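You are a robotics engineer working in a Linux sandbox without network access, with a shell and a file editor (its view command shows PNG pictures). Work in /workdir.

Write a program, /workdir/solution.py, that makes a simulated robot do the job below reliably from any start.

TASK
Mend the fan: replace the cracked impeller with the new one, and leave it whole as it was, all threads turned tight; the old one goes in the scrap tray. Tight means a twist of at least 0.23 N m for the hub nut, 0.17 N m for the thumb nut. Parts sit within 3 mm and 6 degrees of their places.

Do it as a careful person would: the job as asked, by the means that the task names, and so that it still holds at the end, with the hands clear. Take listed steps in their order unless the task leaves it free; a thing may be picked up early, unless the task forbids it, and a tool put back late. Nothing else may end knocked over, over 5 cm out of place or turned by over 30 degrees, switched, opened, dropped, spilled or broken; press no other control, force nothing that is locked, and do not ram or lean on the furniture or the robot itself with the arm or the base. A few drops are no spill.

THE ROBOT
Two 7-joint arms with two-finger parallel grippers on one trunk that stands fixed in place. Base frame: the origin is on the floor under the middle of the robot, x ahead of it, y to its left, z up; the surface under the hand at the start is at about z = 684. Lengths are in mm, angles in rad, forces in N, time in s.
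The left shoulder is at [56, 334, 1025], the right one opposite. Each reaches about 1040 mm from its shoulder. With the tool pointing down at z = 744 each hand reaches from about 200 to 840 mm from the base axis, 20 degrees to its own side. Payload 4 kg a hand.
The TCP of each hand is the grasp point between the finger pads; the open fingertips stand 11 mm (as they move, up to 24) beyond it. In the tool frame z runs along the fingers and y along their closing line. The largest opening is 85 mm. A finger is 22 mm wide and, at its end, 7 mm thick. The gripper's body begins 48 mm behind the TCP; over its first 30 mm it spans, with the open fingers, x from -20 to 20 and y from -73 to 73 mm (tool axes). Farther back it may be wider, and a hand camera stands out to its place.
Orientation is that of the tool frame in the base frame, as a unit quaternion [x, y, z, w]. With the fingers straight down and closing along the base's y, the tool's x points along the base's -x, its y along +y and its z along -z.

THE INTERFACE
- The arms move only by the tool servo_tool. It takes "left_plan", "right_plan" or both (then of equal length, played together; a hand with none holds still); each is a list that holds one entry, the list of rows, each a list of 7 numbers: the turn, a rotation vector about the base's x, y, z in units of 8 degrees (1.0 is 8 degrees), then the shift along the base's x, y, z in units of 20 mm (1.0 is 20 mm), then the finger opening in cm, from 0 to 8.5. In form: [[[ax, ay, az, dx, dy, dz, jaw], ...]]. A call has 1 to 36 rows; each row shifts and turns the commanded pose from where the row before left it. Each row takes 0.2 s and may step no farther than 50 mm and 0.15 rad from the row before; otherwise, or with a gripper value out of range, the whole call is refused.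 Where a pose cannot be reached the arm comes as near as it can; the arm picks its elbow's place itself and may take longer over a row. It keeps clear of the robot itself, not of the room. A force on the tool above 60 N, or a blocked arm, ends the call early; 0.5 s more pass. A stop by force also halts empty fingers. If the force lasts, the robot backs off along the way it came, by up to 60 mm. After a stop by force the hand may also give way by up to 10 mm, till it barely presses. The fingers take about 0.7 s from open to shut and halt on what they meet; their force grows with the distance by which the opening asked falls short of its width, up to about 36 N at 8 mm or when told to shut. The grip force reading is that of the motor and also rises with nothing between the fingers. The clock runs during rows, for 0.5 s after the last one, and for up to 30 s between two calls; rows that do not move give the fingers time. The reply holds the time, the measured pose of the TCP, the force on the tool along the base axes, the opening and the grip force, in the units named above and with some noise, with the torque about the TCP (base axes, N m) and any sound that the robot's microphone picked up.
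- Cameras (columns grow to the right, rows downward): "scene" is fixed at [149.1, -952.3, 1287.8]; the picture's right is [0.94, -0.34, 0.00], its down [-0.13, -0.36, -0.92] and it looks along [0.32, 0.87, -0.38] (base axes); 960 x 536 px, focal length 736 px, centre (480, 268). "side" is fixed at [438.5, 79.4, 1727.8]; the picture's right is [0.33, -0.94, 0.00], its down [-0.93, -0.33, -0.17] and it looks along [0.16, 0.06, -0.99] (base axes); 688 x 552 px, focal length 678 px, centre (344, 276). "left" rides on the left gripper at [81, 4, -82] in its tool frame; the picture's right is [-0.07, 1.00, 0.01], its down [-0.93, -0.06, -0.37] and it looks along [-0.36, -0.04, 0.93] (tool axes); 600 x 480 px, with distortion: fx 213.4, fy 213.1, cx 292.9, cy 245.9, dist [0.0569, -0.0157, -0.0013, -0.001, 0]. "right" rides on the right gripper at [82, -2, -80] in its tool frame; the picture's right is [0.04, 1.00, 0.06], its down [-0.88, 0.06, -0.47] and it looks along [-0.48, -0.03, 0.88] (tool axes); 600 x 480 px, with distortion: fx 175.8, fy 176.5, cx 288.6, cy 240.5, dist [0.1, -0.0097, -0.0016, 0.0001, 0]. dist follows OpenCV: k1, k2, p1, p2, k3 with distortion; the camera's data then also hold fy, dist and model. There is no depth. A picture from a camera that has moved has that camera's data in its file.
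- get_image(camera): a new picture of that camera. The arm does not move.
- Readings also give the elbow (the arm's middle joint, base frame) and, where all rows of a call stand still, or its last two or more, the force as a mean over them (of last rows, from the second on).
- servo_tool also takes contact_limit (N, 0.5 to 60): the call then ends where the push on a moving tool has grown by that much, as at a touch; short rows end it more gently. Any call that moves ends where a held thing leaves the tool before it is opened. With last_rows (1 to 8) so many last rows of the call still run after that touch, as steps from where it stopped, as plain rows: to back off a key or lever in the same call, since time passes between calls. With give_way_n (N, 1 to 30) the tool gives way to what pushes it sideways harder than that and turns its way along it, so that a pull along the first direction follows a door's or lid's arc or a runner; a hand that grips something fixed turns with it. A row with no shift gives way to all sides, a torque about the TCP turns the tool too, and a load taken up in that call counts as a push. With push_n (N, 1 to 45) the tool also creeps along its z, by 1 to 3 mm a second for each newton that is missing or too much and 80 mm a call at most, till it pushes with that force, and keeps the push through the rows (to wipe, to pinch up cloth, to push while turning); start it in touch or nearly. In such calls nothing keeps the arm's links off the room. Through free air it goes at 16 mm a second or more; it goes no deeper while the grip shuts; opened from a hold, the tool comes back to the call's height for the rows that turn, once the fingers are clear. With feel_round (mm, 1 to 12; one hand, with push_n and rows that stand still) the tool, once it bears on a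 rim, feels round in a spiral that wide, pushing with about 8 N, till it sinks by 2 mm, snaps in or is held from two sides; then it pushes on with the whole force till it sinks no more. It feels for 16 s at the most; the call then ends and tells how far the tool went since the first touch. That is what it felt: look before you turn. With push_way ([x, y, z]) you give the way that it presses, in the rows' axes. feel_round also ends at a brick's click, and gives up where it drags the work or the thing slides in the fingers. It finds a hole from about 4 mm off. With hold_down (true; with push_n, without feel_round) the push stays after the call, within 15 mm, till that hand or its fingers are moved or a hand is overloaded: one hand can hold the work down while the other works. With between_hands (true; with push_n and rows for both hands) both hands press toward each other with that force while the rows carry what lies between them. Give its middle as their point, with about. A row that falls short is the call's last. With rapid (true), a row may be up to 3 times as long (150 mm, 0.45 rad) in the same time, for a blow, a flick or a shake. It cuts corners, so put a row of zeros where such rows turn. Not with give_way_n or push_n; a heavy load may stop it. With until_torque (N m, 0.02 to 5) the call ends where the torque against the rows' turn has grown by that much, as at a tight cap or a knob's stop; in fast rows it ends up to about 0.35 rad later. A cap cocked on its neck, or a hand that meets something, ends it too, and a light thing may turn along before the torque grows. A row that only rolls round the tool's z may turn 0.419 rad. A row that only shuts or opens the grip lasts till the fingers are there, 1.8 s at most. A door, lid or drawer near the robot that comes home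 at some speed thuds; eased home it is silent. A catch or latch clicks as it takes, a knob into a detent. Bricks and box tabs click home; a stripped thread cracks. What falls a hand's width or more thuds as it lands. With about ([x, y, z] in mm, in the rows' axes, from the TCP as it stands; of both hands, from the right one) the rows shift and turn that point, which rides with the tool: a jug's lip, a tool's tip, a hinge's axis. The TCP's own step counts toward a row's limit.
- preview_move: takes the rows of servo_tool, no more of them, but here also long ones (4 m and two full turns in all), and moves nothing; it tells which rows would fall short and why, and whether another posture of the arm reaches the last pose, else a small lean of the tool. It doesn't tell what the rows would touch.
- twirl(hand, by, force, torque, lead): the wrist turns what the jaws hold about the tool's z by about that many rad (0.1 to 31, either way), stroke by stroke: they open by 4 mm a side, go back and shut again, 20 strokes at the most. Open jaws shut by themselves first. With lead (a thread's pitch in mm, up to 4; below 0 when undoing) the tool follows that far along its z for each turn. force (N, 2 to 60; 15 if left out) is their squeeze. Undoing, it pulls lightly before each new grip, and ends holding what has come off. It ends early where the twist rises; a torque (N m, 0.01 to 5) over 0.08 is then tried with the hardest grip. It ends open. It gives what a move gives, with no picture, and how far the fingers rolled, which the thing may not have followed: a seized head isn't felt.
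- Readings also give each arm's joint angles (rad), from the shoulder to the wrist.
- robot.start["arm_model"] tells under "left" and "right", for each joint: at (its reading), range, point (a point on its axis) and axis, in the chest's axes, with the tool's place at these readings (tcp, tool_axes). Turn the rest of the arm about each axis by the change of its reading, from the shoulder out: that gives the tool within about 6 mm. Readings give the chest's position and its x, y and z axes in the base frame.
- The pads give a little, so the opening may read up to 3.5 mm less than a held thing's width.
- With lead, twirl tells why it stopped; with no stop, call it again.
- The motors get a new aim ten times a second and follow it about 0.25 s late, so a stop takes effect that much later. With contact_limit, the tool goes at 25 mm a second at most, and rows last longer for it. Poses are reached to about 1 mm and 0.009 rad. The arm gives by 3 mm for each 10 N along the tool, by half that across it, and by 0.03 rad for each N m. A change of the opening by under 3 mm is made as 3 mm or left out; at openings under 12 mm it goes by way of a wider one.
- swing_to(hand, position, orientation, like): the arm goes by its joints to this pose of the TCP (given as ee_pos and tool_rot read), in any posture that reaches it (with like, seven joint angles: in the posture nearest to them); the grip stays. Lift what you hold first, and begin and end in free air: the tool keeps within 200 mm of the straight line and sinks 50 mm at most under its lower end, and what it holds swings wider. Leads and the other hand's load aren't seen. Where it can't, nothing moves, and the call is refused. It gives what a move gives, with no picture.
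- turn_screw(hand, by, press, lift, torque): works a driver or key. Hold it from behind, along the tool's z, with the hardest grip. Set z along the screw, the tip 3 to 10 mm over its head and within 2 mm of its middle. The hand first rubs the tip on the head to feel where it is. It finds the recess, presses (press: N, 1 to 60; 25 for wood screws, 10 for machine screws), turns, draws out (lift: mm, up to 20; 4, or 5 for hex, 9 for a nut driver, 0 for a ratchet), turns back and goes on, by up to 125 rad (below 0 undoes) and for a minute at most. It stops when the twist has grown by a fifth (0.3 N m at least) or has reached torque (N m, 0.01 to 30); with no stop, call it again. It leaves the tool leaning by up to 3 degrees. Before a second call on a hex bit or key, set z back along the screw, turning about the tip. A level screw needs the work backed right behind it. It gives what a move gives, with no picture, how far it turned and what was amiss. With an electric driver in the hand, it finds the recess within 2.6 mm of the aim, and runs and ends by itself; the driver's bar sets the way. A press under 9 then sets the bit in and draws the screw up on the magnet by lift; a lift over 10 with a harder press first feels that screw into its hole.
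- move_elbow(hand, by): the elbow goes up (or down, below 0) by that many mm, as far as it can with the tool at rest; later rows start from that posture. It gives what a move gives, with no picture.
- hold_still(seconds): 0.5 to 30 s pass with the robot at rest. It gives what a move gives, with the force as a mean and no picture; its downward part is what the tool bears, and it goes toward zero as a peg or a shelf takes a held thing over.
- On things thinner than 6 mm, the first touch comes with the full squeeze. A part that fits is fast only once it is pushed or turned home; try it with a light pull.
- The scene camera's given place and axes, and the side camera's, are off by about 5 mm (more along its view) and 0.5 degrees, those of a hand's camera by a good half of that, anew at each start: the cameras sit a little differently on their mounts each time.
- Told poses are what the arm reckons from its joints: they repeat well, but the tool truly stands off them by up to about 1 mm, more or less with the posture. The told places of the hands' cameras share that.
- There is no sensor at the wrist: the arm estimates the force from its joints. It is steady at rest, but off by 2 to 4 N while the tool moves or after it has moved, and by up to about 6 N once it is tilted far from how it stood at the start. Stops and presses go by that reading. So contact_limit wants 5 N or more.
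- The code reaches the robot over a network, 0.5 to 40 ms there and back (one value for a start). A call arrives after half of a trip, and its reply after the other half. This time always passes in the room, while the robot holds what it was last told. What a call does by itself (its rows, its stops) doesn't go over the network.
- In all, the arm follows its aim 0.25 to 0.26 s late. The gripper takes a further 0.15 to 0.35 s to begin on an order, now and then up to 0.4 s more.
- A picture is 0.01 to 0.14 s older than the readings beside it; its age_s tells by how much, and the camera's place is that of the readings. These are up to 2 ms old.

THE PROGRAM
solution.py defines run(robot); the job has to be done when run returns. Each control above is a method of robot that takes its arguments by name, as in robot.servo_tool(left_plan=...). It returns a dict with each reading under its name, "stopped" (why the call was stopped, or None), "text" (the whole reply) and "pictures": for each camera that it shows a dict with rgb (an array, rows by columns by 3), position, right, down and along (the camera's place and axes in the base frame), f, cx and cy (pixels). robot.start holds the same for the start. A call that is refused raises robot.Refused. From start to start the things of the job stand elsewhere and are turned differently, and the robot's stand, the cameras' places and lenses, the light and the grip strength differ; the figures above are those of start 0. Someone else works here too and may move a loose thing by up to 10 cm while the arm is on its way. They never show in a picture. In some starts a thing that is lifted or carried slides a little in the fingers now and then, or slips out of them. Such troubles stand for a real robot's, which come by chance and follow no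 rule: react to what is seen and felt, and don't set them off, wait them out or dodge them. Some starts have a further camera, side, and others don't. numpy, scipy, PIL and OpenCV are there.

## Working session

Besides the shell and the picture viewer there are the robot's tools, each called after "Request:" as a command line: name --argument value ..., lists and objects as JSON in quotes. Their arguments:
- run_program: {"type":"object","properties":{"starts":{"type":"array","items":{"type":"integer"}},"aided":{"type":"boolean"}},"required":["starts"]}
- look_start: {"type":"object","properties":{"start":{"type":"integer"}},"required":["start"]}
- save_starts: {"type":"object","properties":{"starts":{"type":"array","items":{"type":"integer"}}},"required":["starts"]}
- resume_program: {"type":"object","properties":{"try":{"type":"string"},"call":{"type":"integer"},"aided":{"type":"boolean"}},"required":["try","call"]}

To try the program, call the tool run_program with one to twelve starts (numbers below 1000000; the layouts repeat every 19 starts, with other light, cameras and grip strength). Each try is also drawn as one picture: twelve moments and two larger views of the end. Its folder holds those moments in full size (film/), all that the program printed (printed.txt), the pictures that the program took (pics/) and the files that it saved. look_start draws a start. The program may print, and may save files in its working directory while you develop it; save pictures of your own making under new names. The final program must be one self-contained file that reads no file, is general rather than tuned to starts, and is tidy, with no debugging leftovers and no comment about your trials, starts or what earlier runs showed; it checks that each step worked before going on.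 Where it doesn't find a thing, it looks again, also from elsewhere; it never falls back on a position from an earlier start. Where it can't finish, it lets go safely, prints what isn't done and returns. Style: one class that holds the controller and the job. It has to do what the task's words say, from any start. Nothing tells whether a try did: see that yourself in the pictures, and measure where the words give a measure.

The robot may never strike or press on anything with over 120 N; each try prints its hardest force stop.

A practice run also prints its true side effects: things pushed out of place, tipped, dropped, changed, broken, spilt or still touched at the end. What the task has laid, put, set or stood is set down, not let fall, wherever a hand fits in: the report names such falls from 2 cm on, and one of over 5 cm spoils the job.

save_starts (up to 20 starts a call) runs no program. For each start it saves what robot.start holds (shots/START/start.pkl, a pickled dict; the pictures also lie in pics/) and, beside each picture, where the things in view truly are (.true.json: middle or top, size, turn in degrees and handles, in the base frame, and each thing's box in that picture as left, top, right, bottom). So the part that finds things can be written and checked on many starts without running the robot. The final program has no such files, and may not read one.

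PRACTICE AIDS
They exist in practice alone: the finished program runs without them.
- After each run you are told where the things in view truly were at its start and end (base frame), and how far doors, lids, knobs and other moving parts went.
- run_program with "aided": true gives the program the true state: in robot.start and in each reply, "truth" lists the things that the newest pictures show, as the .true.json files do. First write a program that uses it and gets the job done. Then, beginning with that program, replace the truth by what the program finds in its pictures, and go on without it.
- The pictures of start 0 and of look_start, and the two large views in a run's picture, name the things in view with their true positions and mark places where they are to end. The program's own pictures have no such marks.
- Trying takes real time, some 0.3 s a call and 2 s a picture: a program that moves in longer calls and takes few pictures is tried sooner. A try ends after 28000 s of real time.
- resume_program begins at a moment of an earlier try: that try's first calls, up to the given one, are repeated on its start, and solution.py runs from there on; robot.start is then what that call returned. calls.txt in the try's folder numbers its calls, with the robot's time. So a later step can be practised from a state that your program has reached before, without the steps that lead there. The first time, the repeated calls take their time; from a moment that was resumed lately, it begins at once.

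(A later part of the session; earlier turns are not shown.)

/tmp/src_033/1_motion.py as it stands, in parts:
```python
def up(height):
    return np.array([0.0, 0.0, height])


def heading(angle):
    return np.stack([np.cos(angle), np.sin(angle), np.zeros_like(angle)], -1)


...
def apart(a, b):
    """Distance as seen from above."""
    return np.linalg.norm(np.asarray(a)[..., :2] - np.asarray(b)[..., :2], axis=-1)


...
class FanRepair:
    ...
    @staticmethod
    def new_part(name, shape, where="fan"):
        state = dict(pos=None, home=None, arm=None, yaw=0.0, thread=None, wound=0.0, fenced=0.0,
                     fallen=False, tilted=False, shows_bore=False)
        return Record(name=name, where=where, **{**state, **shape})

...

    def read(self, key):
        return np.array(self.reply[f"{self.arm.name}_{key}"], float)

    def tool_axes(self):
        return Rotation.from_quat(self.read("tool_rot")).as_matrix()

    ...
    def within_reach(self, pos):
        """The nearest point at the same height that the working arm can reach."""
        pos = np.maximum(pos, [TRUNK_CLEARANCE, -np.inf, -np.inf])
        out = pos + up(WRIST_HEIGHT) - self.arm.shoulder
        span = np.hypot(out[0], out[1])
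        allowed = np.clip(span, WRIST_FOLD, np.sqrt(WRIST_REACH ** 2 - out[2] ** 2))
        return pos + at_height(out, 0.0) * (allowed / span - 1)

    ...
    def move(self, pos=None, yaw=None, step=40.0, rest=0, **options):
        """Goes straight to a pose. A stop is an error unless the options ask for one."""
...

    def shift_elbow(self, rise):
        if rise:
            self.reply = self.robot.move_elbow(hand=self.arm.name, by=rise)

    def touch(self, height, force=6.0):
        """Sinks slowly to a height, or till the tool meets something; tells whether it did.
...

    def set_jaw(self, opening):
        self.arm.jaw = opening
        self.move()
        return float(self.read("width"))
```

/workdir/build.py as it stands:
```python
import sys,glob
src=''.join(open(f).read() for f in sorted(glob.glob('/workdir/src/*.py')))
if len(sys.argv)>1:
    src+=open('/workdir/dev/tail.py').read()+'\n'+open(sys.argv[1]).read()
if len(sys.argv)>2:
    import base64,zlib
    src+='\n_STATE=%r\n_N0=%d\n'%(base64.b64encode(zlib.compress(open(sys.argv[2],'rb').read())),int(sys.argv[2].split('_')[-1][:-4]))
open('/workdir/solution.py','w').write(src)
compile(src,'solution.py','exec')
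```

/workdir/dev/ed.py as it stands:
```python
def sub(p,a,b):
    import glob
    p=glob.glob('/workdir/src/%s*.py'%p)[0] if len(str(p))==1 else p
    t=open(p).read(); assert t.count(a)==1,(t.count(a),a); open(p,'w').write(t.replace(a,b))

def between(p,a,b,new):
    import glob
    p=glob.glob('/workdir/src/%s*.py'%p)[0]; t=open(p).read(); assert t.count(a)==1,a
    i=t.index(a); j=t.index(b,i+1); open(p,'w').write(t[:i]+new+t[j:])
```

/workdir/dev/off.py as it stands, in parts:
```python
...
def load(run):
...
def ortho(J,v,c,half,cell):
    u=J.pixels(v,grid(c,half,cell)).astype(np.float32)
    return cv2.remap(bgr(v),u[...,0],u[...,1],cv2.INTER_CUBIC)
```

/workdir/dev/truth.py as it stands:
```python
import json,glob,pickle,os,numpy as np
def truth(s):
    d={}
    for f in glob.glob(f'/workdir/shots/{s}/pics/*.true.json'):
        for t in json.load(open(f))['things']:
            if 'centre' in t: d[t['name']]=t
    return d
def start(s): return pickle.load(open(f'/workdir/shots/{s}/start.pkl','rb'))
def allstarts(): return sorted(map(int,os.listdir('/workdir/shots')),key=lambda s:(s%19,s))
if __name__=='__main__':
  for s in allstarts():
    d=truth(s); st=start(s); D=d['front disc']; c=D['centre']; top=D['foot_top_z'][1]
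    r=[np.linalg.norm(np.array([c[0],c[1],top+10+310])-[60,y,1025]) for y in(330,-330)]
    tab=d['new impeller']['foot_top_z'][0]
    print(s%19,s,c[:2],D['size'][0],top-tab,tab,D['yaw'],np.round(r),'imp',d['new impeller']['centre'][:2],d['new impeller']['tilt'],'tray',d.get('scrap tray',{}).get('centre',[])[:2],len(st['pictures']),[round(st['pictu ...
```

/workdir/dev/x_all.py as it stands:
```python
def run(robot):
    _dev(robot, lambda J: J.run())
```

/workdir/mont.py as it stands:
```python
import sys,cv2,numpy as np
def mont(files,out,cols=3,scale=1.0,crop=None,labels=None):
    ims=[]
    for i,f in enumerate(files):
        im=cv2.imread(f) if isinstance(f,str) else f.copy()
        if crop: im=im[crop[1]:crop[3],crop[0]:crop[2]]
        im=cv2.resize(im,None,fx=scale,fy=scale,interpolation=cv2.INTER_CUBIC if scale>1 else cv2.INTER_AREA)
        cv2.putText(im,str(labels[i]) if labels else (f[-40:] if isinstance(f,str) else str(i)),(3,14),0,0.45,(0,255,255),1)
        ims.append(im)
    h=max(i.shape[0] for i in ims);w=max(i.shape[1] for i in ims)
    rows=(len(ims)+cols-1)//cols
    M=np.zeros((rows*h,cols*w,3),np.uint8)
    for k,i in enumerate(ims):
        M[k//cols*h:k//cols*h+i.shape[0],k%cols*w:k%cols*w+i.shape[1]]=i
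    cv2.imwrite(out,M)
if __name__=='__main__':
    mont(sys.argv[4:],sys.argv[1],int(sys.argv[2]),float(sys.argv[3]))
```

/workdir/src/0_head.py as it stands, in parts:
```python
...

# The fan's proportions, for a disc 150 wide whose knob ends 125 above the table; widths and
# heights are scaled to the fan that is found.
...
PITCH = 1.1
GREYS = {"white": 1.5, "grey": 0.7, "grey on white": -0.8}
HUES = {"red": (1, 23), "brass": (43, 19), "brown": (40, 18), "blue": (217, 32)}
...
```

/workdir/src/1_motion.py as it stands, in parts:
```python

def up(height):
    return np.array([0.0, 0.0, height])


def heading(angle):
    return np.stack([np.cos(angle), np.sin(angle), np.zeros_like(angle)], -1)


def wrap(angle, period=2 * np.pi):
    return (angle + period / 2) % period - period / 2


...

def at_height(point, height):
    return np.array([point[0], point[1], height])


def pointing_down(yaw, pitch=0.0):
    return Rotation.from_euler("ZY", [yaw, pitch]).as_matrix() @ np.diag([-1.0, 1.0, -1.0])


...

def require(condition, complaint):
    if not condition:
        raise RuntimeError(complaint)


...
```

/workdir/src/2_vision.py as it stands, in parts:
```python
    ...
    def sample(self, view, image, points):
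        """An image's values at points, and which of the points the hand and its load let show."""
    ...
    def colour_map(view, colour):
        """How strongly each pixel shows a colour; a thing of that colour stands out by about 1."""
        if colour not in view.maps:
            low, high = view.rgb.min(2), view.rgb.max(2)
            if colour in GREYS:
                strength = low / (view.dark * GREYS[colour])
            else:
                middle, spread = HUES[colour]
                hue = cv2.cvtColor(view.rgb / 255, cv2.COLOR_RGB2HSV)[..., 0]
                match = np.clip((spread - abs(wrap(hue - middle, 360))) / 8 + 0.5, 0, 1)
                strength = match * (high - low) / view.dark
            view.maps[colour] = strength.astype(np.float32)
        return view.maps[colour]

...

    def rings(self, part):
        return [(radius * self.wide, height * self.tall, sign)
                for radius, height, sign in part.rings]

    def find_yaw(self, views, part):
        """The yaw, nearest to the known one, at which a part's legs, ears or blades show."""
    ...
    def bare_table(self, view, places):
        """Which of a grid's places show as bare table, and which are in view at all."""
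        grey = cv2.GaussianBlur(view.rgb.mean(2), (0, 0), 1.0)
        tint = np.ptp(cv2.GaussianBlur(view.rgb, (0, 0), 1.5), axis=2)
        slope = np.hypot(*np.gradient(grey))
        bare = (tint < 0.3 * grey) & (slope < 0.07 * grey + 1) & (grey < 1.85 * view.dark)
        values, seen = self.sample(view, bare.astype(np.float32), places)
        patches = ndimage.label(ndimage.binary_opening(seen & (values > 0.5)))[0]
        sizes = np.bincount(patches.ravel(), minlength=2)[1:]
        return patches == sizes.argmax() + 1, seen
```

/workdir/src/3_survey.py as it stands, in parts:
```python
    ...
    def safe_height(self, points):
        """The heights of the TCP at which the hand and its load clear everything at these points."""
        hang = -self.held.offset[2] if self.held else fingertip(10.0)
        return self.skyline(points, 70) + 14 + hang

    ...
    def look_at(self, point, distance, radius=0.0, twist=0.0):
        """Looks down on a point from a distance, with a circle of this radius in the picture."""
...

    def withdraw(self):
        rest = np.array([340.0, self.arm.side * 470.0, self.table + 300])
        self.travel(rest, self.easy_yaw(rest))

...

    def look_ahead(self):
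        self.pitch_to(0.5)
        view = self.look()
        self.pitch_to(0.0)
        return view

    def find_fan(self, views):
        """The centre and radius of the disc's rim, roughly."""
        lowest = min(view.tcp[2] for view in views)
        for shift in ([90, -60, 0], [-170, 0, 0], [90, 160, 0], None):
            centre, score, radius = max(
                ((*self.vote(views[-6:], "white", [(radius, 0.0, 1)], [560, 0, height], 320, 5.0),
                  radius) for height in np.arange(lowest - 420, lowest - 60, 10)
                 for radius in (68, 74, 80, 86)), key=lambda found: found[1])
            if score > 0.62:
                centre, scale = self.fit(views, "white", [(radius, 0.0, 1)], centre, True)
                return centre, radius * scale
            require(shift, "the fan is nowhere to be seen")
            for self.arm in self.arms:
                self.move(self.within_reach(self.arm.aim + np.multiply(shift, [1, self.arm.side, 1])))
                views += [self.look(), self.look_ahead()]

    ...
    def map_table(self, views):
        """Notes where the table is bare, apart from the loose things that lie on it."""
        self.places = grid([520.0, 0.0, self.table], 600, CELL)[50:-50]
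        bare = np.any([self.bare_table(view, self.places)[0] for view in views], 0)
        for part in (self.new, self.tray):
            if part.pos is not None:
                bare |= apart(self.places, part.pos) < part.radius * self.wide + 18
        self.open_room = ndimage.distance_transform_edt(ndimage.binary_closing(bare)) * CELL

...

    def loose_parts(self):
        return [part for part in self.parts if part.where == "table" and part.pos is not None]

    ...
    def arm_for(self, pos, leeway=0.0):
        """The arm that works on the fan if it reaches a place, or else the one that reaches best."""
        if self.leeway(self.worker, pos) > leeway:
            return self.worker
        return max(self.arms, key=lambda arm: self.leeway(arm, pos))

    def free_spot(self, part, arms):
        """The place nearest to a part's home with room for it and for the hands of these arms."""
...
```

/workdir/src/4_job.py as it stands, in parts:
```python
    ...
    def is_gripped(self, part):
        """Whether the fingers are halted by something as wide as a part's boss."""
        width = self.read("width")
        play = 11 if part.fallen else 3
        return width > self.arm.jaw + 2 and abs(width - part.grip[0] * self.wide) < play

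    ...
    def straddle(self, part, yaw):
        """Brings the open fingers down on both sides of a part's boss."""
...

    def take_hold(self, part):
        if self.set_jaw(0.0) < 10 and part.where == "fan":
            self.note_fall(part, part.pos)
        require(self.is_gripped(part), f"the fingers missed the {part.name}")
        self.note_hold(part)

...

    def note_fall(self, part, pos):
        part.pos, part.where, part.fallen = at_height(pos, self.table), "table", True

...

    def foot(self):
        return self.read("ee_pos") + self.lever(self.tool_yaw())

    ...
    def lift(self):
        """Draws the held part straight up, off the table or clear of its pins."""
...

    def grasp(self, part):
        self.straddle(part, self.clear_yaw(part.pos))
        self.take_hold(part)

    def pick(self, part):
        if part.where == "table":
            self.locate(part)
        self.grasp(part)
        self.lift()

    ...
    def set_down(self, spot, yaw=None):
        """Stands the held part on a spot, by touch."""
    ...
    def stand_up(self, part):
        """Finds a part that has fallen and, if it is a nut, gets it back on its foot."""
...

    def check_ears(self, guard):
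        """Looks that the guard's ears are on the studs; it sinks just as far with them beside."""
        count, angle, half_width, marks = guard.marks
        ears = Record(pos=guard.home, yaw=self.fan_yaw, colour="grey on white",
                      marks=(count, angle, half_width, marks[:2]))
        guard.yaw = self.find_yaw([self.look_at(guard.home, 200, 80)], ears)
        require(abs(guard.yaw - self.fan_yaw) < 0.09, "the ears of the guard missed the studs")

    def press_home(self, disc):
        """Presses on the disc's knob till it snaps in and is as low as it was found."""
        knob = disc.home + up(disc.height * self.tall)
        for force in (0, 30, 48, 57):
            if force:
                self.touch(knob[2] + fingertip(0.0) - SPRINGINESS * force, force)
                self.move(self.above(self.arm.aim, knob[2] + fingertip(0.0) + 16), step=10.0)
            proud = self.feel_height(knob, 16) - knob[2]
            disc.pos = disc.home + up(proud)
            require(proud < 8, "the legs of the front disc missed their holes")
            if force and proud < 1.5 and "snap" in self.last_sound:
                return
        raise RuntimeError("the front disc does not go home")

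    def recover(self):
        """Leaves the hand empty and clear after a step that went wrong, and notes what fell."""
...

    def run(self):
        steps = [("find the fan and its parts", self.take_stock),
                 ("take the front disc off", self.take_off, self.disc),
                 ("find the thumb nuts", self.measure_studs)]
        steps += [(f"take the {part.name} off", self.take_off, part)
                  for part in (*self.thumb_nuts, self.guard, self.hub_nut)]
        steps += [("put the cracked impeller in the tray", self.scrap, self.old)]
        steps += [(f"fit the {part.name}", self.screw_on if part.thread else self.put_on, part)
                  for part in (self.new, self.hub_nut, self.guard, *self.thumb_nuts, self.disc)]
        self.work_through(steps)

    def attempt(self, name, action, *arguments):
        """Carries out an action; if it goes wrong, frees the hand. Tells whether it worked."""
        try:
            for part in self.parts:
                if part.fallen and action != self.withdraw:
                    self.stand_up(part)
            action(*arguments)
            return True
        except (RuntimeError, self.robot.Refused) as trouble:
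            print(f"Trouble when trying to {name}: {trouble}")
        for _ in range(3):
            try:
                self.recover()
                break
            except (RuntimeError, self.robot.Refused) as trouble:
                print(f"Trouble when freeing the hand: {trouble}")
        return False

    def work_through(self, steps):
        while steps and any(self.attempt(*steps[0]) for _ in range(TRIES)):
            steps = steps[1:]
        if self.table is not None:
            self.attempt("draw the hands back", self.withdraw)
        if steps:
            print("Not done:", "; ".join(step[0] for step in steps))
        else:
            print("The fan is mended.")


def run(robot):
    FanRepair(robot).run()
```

```bash
cd /workdir && grep -v "^      #\|vote\|free_spot\|look_round" runs/037_start123/log.txt | uniq | awk '/HELD/{h=$0;next}{if(h)print h;h="";print}' | cut -c1-150; python3 - <<'E'
exec(open('dev/off.py').read())
J,V=load('037_start123')
st=pickle.load(open('runs/033_start123/state_398.pkl','rb'))
import re
L=open('runs/037_start123/log.txt').read()
ns=[int(re.search(r'#(\d+) PIC',L[m.start():])[1]) for m in re.finditer('> check_ears',L)]
print(ns, np.degrees(st['fan_yaw']))
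ims=[]
for n in ns:
    v=V[n]
    ears = Record(pos=st['guard'].home, yaw=st['fan_yaw'], colour="grey on white",marks=(2,0.,10.1,[(55.,3.),(59.,3.)]))
    print(np.degrees(J.find_yaw([v],ears)))
    ims.append(ortho(J,v,st['guard'].home+up(3),100,0.5))
cv2.imwrite('/tmp/a.png',np.hstack(ims))
E
```

```text
> put_on [guard]  #398
> take_off [guard]  #398
> pick [guard]  #398
> locate [guard]  #398
> pinpoint [guard,[ 371.9 -223.1  783.9]]  #402
< pinpoint True
  CMP guard [ 371.  -222.7  783.9] err [-0.   0.3 -0.1] yaw -94.5 -94.0 tilt 0
          HELD guard [-0.  -0.1  0.2] tilt 0 yaw -94.0
> insert [3.500,858.327]  #413
          HELD guard [-0.7  0.2 -0.6] tilt 1 yaw -93.0
> jiggle [[ 671.3 -136.3  938.2],0]  #425
          HELD guard [ 0.5  0.1 -0.4] tilt 1 yaw -93.0
> jiggle [[ 671.3 -136.3  938.2],1]  #429
          HELD guard [-0.4  0.   0.5] tilt 0 yaw -94.0
> check_ears [guard]  #434
!! check_ears RuntimeError('the ears of the guard missed the studs')
!! put_on RuntimeError('the ears of the guard missed the studs')
> recover []  #438
> put_on [guard]  #444
> take_off [guard]  #444
> checked_spot [guard,[right]]  #444
< checked_spot [ 536.  -356.   783.9]
          HELD guard [-0.3  0.2  0.2] tilt 0 yaw -94.0
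> set_down [[ 536.  -356.   783.9]]  #453
          HELD guard [ 0.  -0.1 -0.2] tilt 0 yaw -115.0
> pick [guard]  #460
> locate [guard]  #460
> pinpoint [guard,[ 537.  -355.9  783.9]]  #464
< pinpoint True
  CMP guard [ 536.2 -355.8  783.9] err [-0.8  0.2 -0.1] yaw -115.3 -115.0 tilt 0
          HELD guard [1.  0.1 0.8] tilt 0 yaw -115.0
> insert [3.668,858.327]  #475
          HELD guard [0.3 0.1 0.8] tilt 0 yaw -82.0
> check_ears [guard]  #488
!! check_ears RuntimeError('the ears of the guard missed the studs')
!! put_on RuntimeError('the ears of the guard missed the studs')
> recover []  #492
> put_on [guard]  #498
> take_off [guard]  #498
> checked_spot [guard,[right]]  #498
< checked_spot [ 536.  -356.   783.9]
          HELD guard [0.2 0.3 0.9] tilt 0 yaw -82.0
> set_down [[ 536.  -356.   783.9]]  #508
          HELD guard [ 0.5 -0.2  0.5] tilt 0 yaw -102.0
> pick [guard]  #515
> locate [guard]  #515
> pinpoint [guard,[ 536.5 -355.8  783.9]]  #519
< pinpoint True
  CMP guard [ 535.9 -355.9  783.9] err [-1.1  0.1 -0.1] yaw -102.7 -102.0 tilt 0
          HELD guard [ 0.7 -0.3  0.7] tilt 0 yaw -102.0
> insert [3.122,858.327]  #530
          HELD guard [ 0.3  0.3 -4.8] tilt 0 yaw -102.0
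> jiggle [[ 670.7 -136.4  937.9],0]  #538
          HELD guard [ 0.6  0.2 -4.8] tilt 0 yaw -102.0
> jiggle [[ 670.7 -136.4  937.9],1]  #542
          HELD guard [ 0.8  0.2 -4.3] tilt 0 yaw -102.0
> jiggle [[ 670.7 -136.4  937.9],2]  #546
          HELD guard [-0.4  0.2 -4.2] tilt 0 yaw -102.0
!! insert RuntimeError('the guard did not go onto its seat')
!! put_on RuntimeError('the guard did not go onto its seat')
> recover []  #549
          HELD guard [ 0.6  0.3 -4.3] tilt 0 yaw -102.0
> set_down [[ 536.  -356.   783.9]]  #551
          HELD guard [ 1.1 -0.1 -4.1] tilt 0 yaw -104.0
> put_on [guard]  #558
> take_off [guard]  #558
> pick [guard]  #558
> locate [guard]  #558
> pinpoint [guard,[ 536.9 -355.9  783.9]]  #562
< pinpoint True
  CMP guard [ 537.2 -355.9  783.9] err [-0.8  0.1 -0.1] yaw -104.5 -104.0 tilt 0
          HELD guard [ 1.1 -0.1  1. ] tilt 0 yaw -104.0
> insert [3.252,858.327]  #571
          HELD guard [0.6 0.2 0.9] tilt 0 yaw -95.0
> check_ears [guard]  #585
!! check_ears RuntimeError('the ears of the guard missed the studs')
!! put_on RuntimeError('the ears of the guard missed the studs')
> recover []  #589
END table 783.9370621035954 wide 1.0844800464461903 tall 1.199840127897682 fan [ 671.  -136.4  783.9] trim [[-3.08, 1.19, 0.0, 0.0, 0.0, 0.0], [0.72, 
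[438, 492, 589] -95.21074047522896
-140.21074047522896
-140.46074047522896
-140.96074047522896
```

View /tmp/a.png

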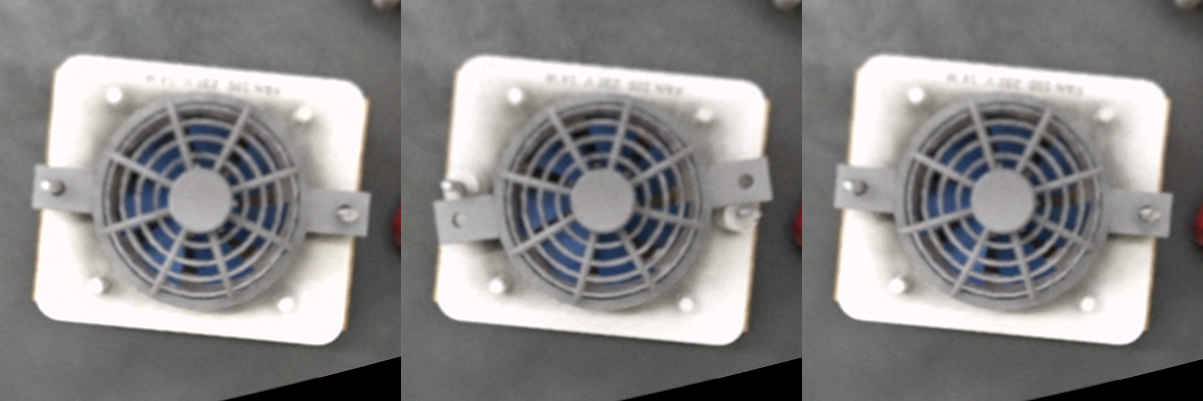

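```bash
cd /workdir && cat > /tmp/sp.py <<'E'
exec(open('dev/off.py').read())
import re
def meas(J,v,home,fy,h=(13.,9.,6.)):
    sp = Record(pos=home, yaw=fy, colour="grey",marks=(8,np.pi/8,1.8,[(r,np.interp(r,[22,32,42],h)) for r in np.arange(22,43,2.)]))
    return np.degrees(J.find_yaw([v],sp)-fy)
J,V=load('037_start123')
st=pickle.load(open('runs/033_start123/state_398.pkl','rb'))
print([round(meas(J,V[n],st['guard'].home,st['fan_yaw']),1) for n in (438,492,589)])
J,V=load('036_start123')
for h in ((20,14,8),(16,11,6),(13,9,6),(8,8,8),(18,18,12)): print(h,[round(meas(J,v,st['guard'].home,st['fan_yaw'],h),1) for v in V.values()])
for r in sorted(glob.glob('runs/033_*')+glob.glob('runs/026_*')):
    L=open(r+'/log.txt').read()
    m=re.search('> measure_studs',L)
    if not m: continue
    n=int(re.search(r'#(\d+) PIC',L[m.start():])[1])
    f=[x for x in sorted(glob.glob(r+'/state_*.pkl')) if int(x.split('_')[-1][:-4])>n]
    if not f: continue
    st=pickle.load(open(f[0],'rb'))
    J,V=load(r[5:])
    print(r[5:],round(meas(J,V[n],st['guard'].home,st['fan_yaw']),1), 'off-axis %.0f'%apart(V[n].eye,st['fan']))
E
python3 /tmp/sp.py
```

```text
[np.float64(0.4), np.float64(12.9), np.float64(0.1)]
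(20, 14, 8) [np.float64(-0.7), np.float64(-0.6), np.float64(4.8), np.float64(1.4)]
(16, 11, 6) [np.float64(-0.7), np.float64(-0.6), np.float64(-10.9), np.float64(-7.6)]
(13, 9, 6) [np.float64(-0.7), np.float64(-0.6), np.float64(-13.8), np.float64(-8.6)]
(8, 8, 8) [np.float64(-0.7), np.float64(-0.6), np.float64(-6.2), np.float64(2.7)]
(18, 18, 12) [np.float64(-0.8), np.float64(-0.6), np.float64(-0.6), np.float64(-0.3)]
026_start101 -0.2 off-axis 1
026_start105 0.2 off-axis 1
026_start108 -1.6 off-axis 32
026_start110 -0.1 off-axis 1
026_start113 0.0 off-axis 5
026_start54 -1.8 off-axis 30
026_start61 0.2 off-axis 13
026_start63 0.0 off-axis 1
026_start78 -3.3 off-axis 47
026_start94 -1.9 off-axis 33
026_start97 -0.6 off-axis 19
033_start113 -0.1 off-axis 5
033_start114 -1.8 off-axis 22
033_start115 -1.4 off-axis 35
033_start117 0.1 off-axis 0
033_start119 -0.1 off-axis 17
033_start121 0.1 off-axis 4
033_start122 -3.7 off-axis 37
033_start123 -0.3 off-axis 0
033_start124 3.7 off-axis 35
033_start125 0.2 off-axis 1
033_start126 -0.1 off-axis 7
033_start42 0.1 off-axis 1
```

```bash
cd /workdir && cat > /tmp/sp.py <<'E'
exec(open('dev/off.py').read())
import re
D=[]
st=pickle.load(open('runs/033_start123/state_398.pkl','rb'))
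J,V=load('036_start123')
D+=[('036',J,v,st) for v in V.values()]
for r in sorted(glob.glob('runs/033_*')+glob.glob('runs/026_*')):
    L=open(r+'/log.txt').read()
    m=re.search('> measure_studs',L)
    if not m: continue
    ns=[int(x) for x in re.findall(r'#(\d+) PIC',L[m.start():])[:3]]
    f=[x for x in sorted(glob.glob(r+'/state_*.pkl')) if int(x.split('_')[-1][:-4])>ns[0]]
    if not f: continue
    st=pickle.load(open(f[0],'rb'))
    J,V=load(r[5:])
    D+=[(r[5:],J,V[n],st) for n in ns]
# contrast against height for each radius
for r in (18,22,26,30,34,38,42):
    sc=[]
    hs=np.arange(4,28.)
    for h in hs:
        s=0
        for _,J,v,st in D:
            ways=st['fan_yaw']+np.pi/8+np.arange(8)[:,None]*np.pi/4; aside=np.linspace(-2,2,40)
            p=st['guard'].home+up(h*J.tall)+(heading(ways)*r+heading(ways+np.pi/2)*1.8*aside[:,None])*J.wide
            s+=(J.sample(v,J.colour_map(v,'grey'),p)[0]*np.sign(1-abs(aside))).sum()
        sc.append(s)
    print(r,hs[np.argmax(sc)],round(max(sc)))
pickle.dump([(n,J.wide,J.tall,v,st['guard'].home,st['fan_yaw']) for n,J,v,st in D],open('/tmp/sp.pkl','wb'))
E
python3 /tmp/sp.py
```

```text
18 27.0 3593
22 23.0 13153
26 25.0 4695
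30 20.0 12200
34 20.0 7654
38 16.0 9236
42 14.0 5155
```

```bash
cd /workdir && cat > /tmp/sp2.py <<'E'
exec(open('dev/off.py').read())
J,_=load('036_start123')
D=pickle.load(open('/tmp/sp.pkl','rb'))
for marks in ([(22,24),(30,21),(38,16)],[(22,24),(26,23),(30,21),(34,19),(38,16)]):
    out=[]
    for n,J.wide,J.tall,v,home,fy in D:
        sp = Record(pos=home, yaw=fy, colour="grey",marks=(8,np.pi/8,1.8,marks))
        out.append(np.degrees(J.find_yaw([v],sp)-fy))
    print(np.round(out,1), max(np.abs(out)))
E
python3 /tmp/sp2.py
```

```text
[-0.7 -0.6 -0.7 -0.5 -0.2 -0.2 -0.2  0.2 -0.1  0.1  0.   0.2  0.1  0.  -0.2  0.1  0.   0.   0.  -0.2 -0.2  0.2  0.5  0.   0.2 -0.1 -0.1  0.  -0.2 -0.2  0.3 -0.1  0.3  0.  -0.1 -0.2  0.5 -0.1 -0.1
  0.1 -0.2 -0.2 -0.1 -0.2 -0.2  0.4  0.2  0.1  0.1  0.4 -0.1  0.4  0.1 -0.1  0.1  0.2 -0.3  0.3 -0.3 -0.4 -0.3  0.1 -0.1  0.1  0.2 -0.1  0.3 -0.1 -0.2 -0.1  0.1  0.2 -0.2] 0.6874999999999954
[-0.7 -0.6 -0.6 -0.4 -0.2 -0.2 -0.3  0.2 -0.1  0.1  0.   0.3  0.  -0.1 -0.2  0.1  0.   0.   0.  -0.1 -0.2  0.1  0.5 -0.1  0.1 -0.1 -0.1  0.  -0.2 -0.2  0.6 -0.1  0.4 -0.1 -0.1 -0.2  0.5 -0.1 -0.1
  0.  -0.2 -0.2 -0.1 -0.2 -0.2  0.3  0.1  0.1  0.1  0.3 -0.2  0.4  0.2 -0.1  0.1  0.2 -0.3  0.2 -0.3 -0.3 -0.2  0.  -0.1  0.1  0.2 -0.1  0.4 -0.1 -0.2 -0.1  0.1  0.2 -0.3] 0.6874999999999954
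```

```bash
cd /workdir && python3 - <<'E'
exec(open('dev/ed.py').read())
sub(2,'''            if colour in GREYS:
                strength = low / (view.dark * GREYS[colour])
''','''            if colour in GREYS:
                strength = low / (view.dark * GREYS[colour])
''')
sub(0,'''GREYS = {"white": 1.5, "grey": 0.7, "grey on white": -0.8}''','''GREYS = {"white": 1.5, "grey": 0.7}''')
between(4,'    def check_ears(','    def press_home(','''    def check_ears(self, guard):
        """Looks that the guard's ears are on the studs; beside them it would sink just as far."""
        spokes = Record(pos=guard.home, yaw=self.fan_yaw, colour=guard.colour, marks=guard.spokes)
        guard.yaw = self.find_yaw([self.look_at(guard.home, 200, 80)], spokes)
        require(abs(guard.yaw - self.fan_yaw) < 0.07, "the ears of the guard missed the studs")

''')
between(0,'# The fan\'s proportions','def up(height)','''# The proportions of the parts, for a front disc 150 wide whose knob ends 125 above the table.
# Widths and heights are scaled to the fan that is found.
#   rings: round edges as (radius, height, 1 if the part lies inside the edge else -1)
#   likeness: least share of its outline that has to show for the part to count as found
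#   marks, spokes: count, angle, half width and (radius, height) points of what shows its yaw
#   grip: width of the round boss it is held by, and height of the fingertips over its foot
#   seat: height of its foot over the table when fitted; perch: top of the pin it goes onto
#   thread: height at which a nut's thread takes; torque: twist it is tightened to, in N m
#   fenced: how much higher the fingers have to hold it where the guard stands close beside it
DISC = dict(
    colour="white", radius=75.0, height=77.5, rings=[(75.0, 55.4, 1)], likeness=0.6,
    marks=(4, np.pi / 4, 5.5, [(62.2, 4.0), (62.2, 10.0), (62.2, 16.0)]),
    grip=(27.4, 63.5), seat=47.6, perch=58.6)
GUARD = dict(
    colour="grey", radius=77.0, height=36.5, likeness=0.4,
    rings=[(49.7, 3.5, 1), (44.5, 2.0, -1), (12.0, 36.5, 1)],
    marks=(2, 0.0, 10.1, [(55.0, 3.0), (59.0, 3.0), (72.0, 3.0)]),
    spokes=(8, np.pi / 8, 1.8, [(22.0, 24.0), (30.0, 21.0), (38.0, 16.0)]),
    grip=(24.0, 26.5), seat=62.0, perch=78.0)
THUMB_NUT = dict(
    colour="brass", radius=10.6, height=13.6, rings=[(10.6, 13.0, 1)], likeness=0.7,
    grip=(21.4, 2.0), seat=65.5, perch=78.0, thread=72.0, torque=0.27, fenced=2.5)
HUB_NUT = dict(
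    colour="red", radius=11.4, height=15.0, rings=[(11.4, 10.0, 1)], likeness=0.7,
    grip=(22.7, 2.5), seat=64.9, perch=74.0, thread=71.0, torque=0.34)
IMPELLER = dict(
    radius=43.0, height=23.7, rings=[(43.0, 8.0, 1)], likeness=0.45,
    marks=(7, 0.175, 10.0, [(30.0, 8.0), (36.0, 8.0)]), grip=(29.0, 16.5), seat=41.1, perch=74.0)
TRAY = dict(colour="red", radius=84.0, height=27.4, sides=(114.0, 128.0), floor=3.3, likeness=0.45)
HOUSING = (((98, 72), 15), ((79, 68), 48), ((77, 50), 79))  # tiers as (half sides, height)
STUD_RADIUS = 65.8  # from the fan's axis to each stud
PITCH = 1.1  # of the threads

GREYS = {"white": 1.5, "grey": 0.7}  # contrast, in units of the table's brightness
HUES = {"red": (1, 23), "brass": (43, 19), "brown": (40, 18), "blue": (217, 32)}  # middle, spread
CELL = 4.0  # of the maps of the table

SIDES = {"left": 1, "right": -1}
SHOULDER = np.array([60.0, 330.0, 1025.0])
WRIST_HEIGHT = 310.0  # over the TCP
WRIST_REACH = 724.0  # farthest that the wrist gets from the shoulder
WRIST_FOLD = 265.0  # nearest that it gets, as seen from above
TRUNK_CLEARANCE = 220.0  # least x of a hand
TIPPING_SPAN = 538.0  # distance from the shoulder at which a hand can lean both ways
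HALF_STROKE = 2.7  # how far the wrist turns to either side of its middle
SPRINGINESS = 0.95  # how much deeper to aim for each N that the arm is to press with

PULLING_POSTURES = ((0.0, 0, 0.0), (0.65, 0, 0.0), (0.8, -150, 0.3))  # lean, elbow's rise, twist
JIGGLES = ((1.4, 0.02), (0.7, 0.04), (1.8, 0.025), (2.3, 0.03), (1.2, 0.05), (2.8, 0.04))  # mm, rad
TRIES = 5  # for each step of the job


''')
for a,b in [
('def up(height):\n','    """A vector along z."""\n'),
('def heading(angle):\n','    """The level unit vector at an angle from x."""\n'),
('def wrap(angle, period=2 * np.pi):\n','    """An angle brought within half a period of zero."""\n'),
('def at_height(point, height):\n','    """A point moved straight up or down to a height."""\n'),
('def pointing_down(yaw, pitch=0.0):\n','    """The tool\'s axes at a yaw, leaning by a pitch."""\n'),
('def require(condition, complaint):\n','    """Breaks off the present step unless a condition holds."""\n')]:
    sub(0,a,a+b)
E
awk 'length>100{print FILENAME":"FNR": "length}' src/*.py; python3 - <<'E'
import ast,glob
src=''.join(open(f).read() for f in sorted(glob.glob('/workdir/src/*.py')))
t=ast.parse(src)
print([n.name for n in ast.walk(t) if isinstance(n,ast.FunctionDef) and not ast.get_docstring(n)])
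E
```

```text
src/3_survey.py:29: 101
src/3_survey.py:129: 102
src/3_survey.py:379: 101
['up', 'heading', 'wrap', 'at_height', 'pointing_down', 'require', 'run', '__init__', 'new_part', 'read', 'tool_axes', 'shift_elbow', 'set_jaw', 'rings', 'withdraw', 'look_ahead', 'loose_parts', 'take_hold', 'note_fall', 'foot', 'grasp', 'pick', 'run', 'work_through', 'misses', 'stance']Traceback (most recent call last):
  File "<stdin>", line 15, in <module>
  File "<string>", line 9, in between
ValueError: substring not found
```

```bash
cd /workdir && head -5 src/1_motion.py && python3 - <<'E'
exec(open('dev/ed.py').read())
t=open('src/0_head.py').read()
t=t[:t.index("# The fan's proportions")]+'''# The proportions of the parts, for a front disc 150 wide whose knob ends 125 above the table.
# Widths and heights are scaled to the fan that is found.
#   rings: round edges as (radius, height, 1 if the part lies inside the edge else -1)
#   likeness: least share of its outline that has to show for the part to count as found
#   marks, spokes: count, angle, half width and (radius, height) points of what shows its yaw
#   grip: width of the round boss it is held by, and height of the fingertips over its foot
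#   seat: height of its foot over the table when fitted; perch: top of the pin it goes onto
#   thread: height at which a nut's thread takes; torque: twist it is tightened to, in N m
#   fenced: how much higher the fingers have to hold it where the guard stands close beside it
DISC = dict(
    colour="white", radius=75.0, height=77.5, rings=[(75.0, 55.4, 1)], likeness=0.6,
    marks=(4, np.pi / 4, 5.5, [(62.2, 4.0), (62.2, 10.0), (62.2, 16.0)]),
    grip=(27.4, 63.5), seat=47.6, perch=58.6)
GUARD = dict(
    colour="grey", radius=77.0, height=36.5, likeness=0.4,
    rings=[(49.7, 3.5, 1), (44.5, 2.0, -1), (12.0, 36.5, 1)],
    marks=(2, 0.0, 10.1, [(55.0, 3.0), (59.0, 3.0), (72.0, 3.0)]),
    spokes=(8, np.pi / 8, 1.8, [(22.0, 24.0), (30.0, 21.0), (38.0, 16.0)]),
    grip=(24.0, 26.5), seat=62.0, perch=78.0)
THUMB_NUT = dict(
    colour="brass", radius=10.6, height=13.6, rings=[(10.6, 13.0, 1)], likeness=0.7,
    grip=(21.4, 2.0), seat=65.5, perch=78.0, thread=72.0, torque=0.27, fenced=2.5)
HUB_NUT = dict(
    colour="red", radius=11.4, height=15.0, rings=[(11.4, 10.0, 1)], likeness=0.7,
    grip=(22.7, 2.5), seat=64.9, perch=74.0, thread=71.0, torque=0.34)
IMPELLER = dict(
    radius=43.0, height=23.7, rings=[(43.0, 8.0, 1)], likeness=0.45,
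    marks=(7, 0.175, 10.0, [(30.0, 8.0), (36.0, 8.0)]), grip=(29.0, 16.5), seat=41.1, perch=74.0)
TRAY = dict(colour="red", radius=84.0, height=27.4, sides=(114.0, 128.0), floor=3.3, likeness=0.45)
HOUSING = (((98, 72), 15), ((79, 68), 48), ((77, 50), 79))  # tiers as (half sides, height)
STUD_RADIUS = 65.8  # from the fan's axis to each stud
PITCH = 1.1  # of the threads

GREYS = {"white": 1.5, "grey": 0.7}  # contrast, in units of the table's brightness
HUES = {"red": (1, 23), "brass": (43, 19), "brown": (40, 18), "blue": (217, 32)}  # middle, spread
CELL = 4.0  # of the maps of the table

SIDES = {"left": 1, "right": -1}
SHOULDER = np.array([60.0, 330.0, 1025.0])
WRIST_HEIGHT = 310.0  # over the TCP
WRIST_REACH = 724.0  # farthest that the wrist gets from the shoulder
WRIST_FOLD = 265.0  # nearest that it gets, as seen from above
TRUNK_CLEARANCE = 220.0  # least x of a hand
TIPPING_SPAN = 538.0  # distance from the shoulder at which a hand can lean both ways
HALF_STROKE = 2.7  # how far the wrist turns to either side of its middle
SPRINGINESS = 0.95  # how much deeper to aim for each N that the arm is to press with

PULLING_POSTURES = ((0.0, 0, 0.0), (0.65, 0, 0.0), (0.8, -150, 0.3))  # lean, elbow's rise, twist
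JIGGLES = ((1.4, 0.02), (0.7, 0.04), (1.8, 0.025), (2.3, 0.03), (1.2, 0.05), (2.8, 0.04))  # mm, rad
TRIES = 5  # for each step of the job
'''
open('src/0_head.py','w').write(t)
for n,a,b in [
(1,'def up(height):\n','A vector along z.'),
(1,'def heading(angle):\n','The level unit vector at an angle from x.'),
(1,'def wrap(angle, period=2 * np.pi):\n','An angle brought within half a period of zero.'),
(1,'def at_height(point, height):\n','A point moved straight up or down to a height.'),
(1,'def pointing_down(yaw, pitch=0.0):\n',"The tool's axes at a yaw, leaning by a pitch."),
(1,'def require(condition, complaint):\n','Breaks off the present step unless a condition holds.'),
(1,'    def new_part(name, shape, where="fan"):\n',"A part's shape and what is known of it; it is on the fan, on the table or in a hand."),
(1,'    def read(self, key):\n','The latest reading of the working arm.'),
(1,'    def tool_axes(self):\n',"The tool's measured axes, as columns."),
(1,'    def shift_elbow(self, rise):\n','Raises or lowers the elbow with the tool at rest.'),
(1,'    def set_jaw(self, opening):\n','Drives the fingers to an opening and gives the one that they reach.'),
(2,'    def rings(self, part):\n',"A part's round edges at the size of this fan."),
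(3,'    def withdraw(self):\n','Takes the working hand up and aside, clear of the work.'),
(3,'    def look_ahead(self):\n','A picture of the far part of the table.'),
(3,'    def loose_parts(self):\n','The things that are known to stand on the table.'),
(4,'    def take_hold(self, part):\n','Shuts the fingers on a part that they straddle.'),
(4,'    def note_fall(self, part, pos):\n','Notes that a part has to be sought on the table near a position, on any face.'),
(4,'    def foot(self):\n','Where the held part is.'),
(4,'    def grasp(self, part):\n','Takes hold of a part where it is known to be.'),
(4,'    def pick(self, part):\n','Picks a part up; a loose one is looked for first, since it may have been moved.'),
(4,'    def run(self):\n','Does the job.'),
(4,'    def work_through(self, steps):\n','Takes the steps in order, each till it works, and tells how far they got.'),
]:
    ind=' '*(len(a)-len(a.lstrip())+4)
    sub(n,a,a+ind+'"""'+b+'"""\n')
sub(1,'''        state = dict(pos=None, home=None, arm=None, yaw=0.0, thread=None, wound=0.0, fenced=0.0,
                     fallen=False, tilted=False, shows_bore=False)''','''        state = dict(pos=None, home=None, arm=None, yaw=0.0, offset=None, turn=0.0, marks=None,
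                     thread=None, wound=0.0, fenced=0.0, fallen=False, tilted=False,
                     shows_bore=False)''')
sub(3,'"""The heights of the TCP at which the hand and its load clear everything at these points."""','"""The heights of the TCP at which the hand and its load clear all that is near points."""')
sub(3,'''                self.move(self.within_reach(self.arm.aim + np.multiply(shift, [1, self.arm.side, 1])))
''','''                mirrored = np.multiply(shift, [1, self.arm.side, 1])
                self.move(self.within_reach(self.arm.aim + mirrored))
''')
sub(3,'"""The arm that works on the fan if it reaches a place, or else the one that reaches best."""','"""The arm that works on the fan if it reaches a place, else the one that reaches best."""')
sub(2,'''"""Which of a grid's places show as bare table, and which are in view at all."""''','''"""Which of a grid's places show as bare table."""''')
sub(2,'return patches == sizes.argmax() + 1, seen','return patches == sizes.argmax() + 1')
sub(3,'self.bare_table(view, self.places)[0]','self.bare_table(view, self.places)')
between(4,'    def run(self):','def run(robot):','''    def attempt(self, name, action, *arguments):
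        """Carries out an action and tells whether it worked."""
        try:
            action(*arguments)
            return True
        except (RuntimeError, self.robot.Refused) as trouble:
            print(f"Trouble when trying to {name}: {trouble}")
            return False

    def take_step(self, action, *arguments):
        """Carries out a step of the job, after seeing to whatever has fallen."""
        for part in self.parts:
            if part.fallen:
                self.stand_up(part)
        action(*arguments)

    def persist(self, name, *step):
        """Tries a step till it works, freeing the hand after each miss; tells whether it did."""
        for _ in range(TRIES):
            if self.attempt(name, self.take_step, *step):
                return True
            if not any(self.attempt("free the hand", self.recover) for _ in range(3)):
                self.held = None
        return False

    def run(self):
        """Does the job step by step, draws the hands back and tells how far it got."""
        steps = [("find the fan and its parts", self.take_stock),
                 ("take the front disc off", self.take_off, self.disc),
                 ("find the thumb nuts", self.measure_studs)]
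        steps += [(f"take the {part.name} off", self.take_off, part)
                  for part in (*self.thumb_nuts, self.guard, self.hub_nut)]
        steps += [("put the cracked impeller in the tray", self.scrap, self.old)]
        steps += [(f"fit the {part.name}", self.screw_on if part.thread else self.put_on, part)
                  for part in (self.new, self.hub_nut, self.guard, *self.thumb_nuts, self.disc)]
        while steps and self.persist(*steps[0]):
            del steps[0]
        if self.table is not None:
            self.attempt("draw the hands back", self.withdraw)
        print("Not done: " + "; ".join(step[0] for step in steps) if steps else "The fan is mended.")


''')
E
awk 'length>100{print FILENAME":"FNR": "length}' src/*.py; tail -75 src/4_job.py
```

```text
def up(height):
    return np.array([0.0, 0.0, height])

src/4_job.py:472: 101
        """Presses on the disc's knob till it snaps in and is as low as it was found."""
        knob = disc.home + up(disc.height * self.tall)
        for force in (0, 30, 48, 57):
            if force:
                self.touch(knob[2] + fingertip(0.0) - SPRINGINESS * force, force)
                self.move(self.above(self.arm.aim, knob[2] + fingertip(0.0) + 16), step=10.0)
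            proud = self.feel_height(knob, 16) - knob[2]
            disc.pos = disc.home + up(proud)
            require(proud < 8, "the legs of the front disc missed their holes")
            if force and proud < 1.5 and "snap" in self.last_sound:
                return
        raise RuntimeError("the front disc does not go home")

    def recover(self):
        """Leaves the hand empty and clear after a step that went wrong, and notes what fell."""
        part = self.held
        with suppress(RuntimeError):
            self.move(self.read("ee_pos"))
        if part and part.where == "hand" and self.is_gripped(part):
            self.lift()
            self.set_down(self.free_spot(part, [self.arm]))
            return
        if part and part.where == "hand" and apart(self.foot(), part.home) < 6:
            part.pos, part.where = part.home, "fan"
        elif part and part.where != "fan":
            self.note_fall(part, self.foot())
        self.held = None
        self.set_jaw(min(float(self.read("width")) + 6.5, 85.0))
        if self.table is not None:
            self.untangle()

    def attempt(self, name, action, *arguments):
        """Carries out an action and tells whether it worked."""
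        try:
            action(*arguments)
            return True
        except (RuntimeError, self.robot.Refused) as trouble:
            print(f"Trouble when trying to {name}: {trouble}")
            return False

    def take_step(self, action, *arguments):
        """Carries out a step of the job, after seeing to whatever has fallen."""
        for part in self.parts:
            if part.fallen:
                self.stand_up(part)
        action(*arguments)

    def persist(self, name, *step):
        """Tries a step till it works, freeing the hand after each miss; tells whether it did."""
        for _ in range(TRIES):
            if self.attempt(name, self.take_step, *step):
                return True
            if not any(self.attempt("free the hand", self.recover) for _ in range(3)):
                self.held = None
        return False

    def run(self):
        """Does the job step by step, draws the hands back and tells how far it got."""
        steps = [("find the fan and its parts", self.take_stock),
                 ("take the front disc off", self.take_off, self.disc),
                 ("find the thumb nuts", self.measure_studs)]
        steps += [(f"take the {part.name} off", self.take_off, part)
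                  for part in (*self.thumb_nuts, self.guard, self.hub_nut)]
        steps += [("put the cracked impeller in the tray", self.scrap, self.old)]
        steps += [(f"fit the {part.name}", self.screw_on if part.thread else self.put_on, part)
                  for part in (self.new, self.hub_nut, self.guard, *self.thumb_nuts, self.disc)]
        while steps and self.persist(*steps[0]):
            del steps[0]
        if self.table is not None:
            self.attempt("draw the hands back", self.withdraw)
        print("Not done: " + "; ".join(step[0] for step in steps) if steps else "The fan is mended.")


def run(robot):
    FanRepair(robot).run()
```

```bash
cd /workdir && python3 - <<'E'
exec(open('dev/ed.py').read())
between(4,'    def recover(self):','        if part and part.where == "hand" and apart(','''    def recover(self, on_the_spot):
        """Leaves the hand empty and clear after a step that went wrong, and notes what fell.

        A held part is stood on a free spot, or as a last resort on whatever is under it.
        """
        part = self.held
        with suppress(RuntimeError):
            self.move(self.read("ee_pos"))
        if part and part.where == "hand" and self.is_gripped(part):
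            if not on_the_spot:
                self.lift()
                self.set_down(self.free_spot(part, [self.arm]))
                return
            self.touch(self.table - part.offset[2] - 7)
''')
sub(4,'''            if not any(self.attempt("free the hand", self.recover) for _ in range(3)):
                self.held = None
''','''            for on_the_spot in (False, False, True, True):
                if self.attempt("free the hand", self.recover, on_the_spot):
                    break
''')
sub(4,'''        print("Not done: " + "; ".join(step[0] for step in steps) if steps else "The fan is mended.")
''','''        if steps:
            print("Not done:", "; ".join(step[0] for step in steps))
        else:
            print("The fan is mended.")
''')
E
python3 build.py dev/x_all.py; cp -r src /tmp/src_038; awk 'length>100{print FILENAME":"FNR": "length}' src/*.py
```

```text
(no output)
```

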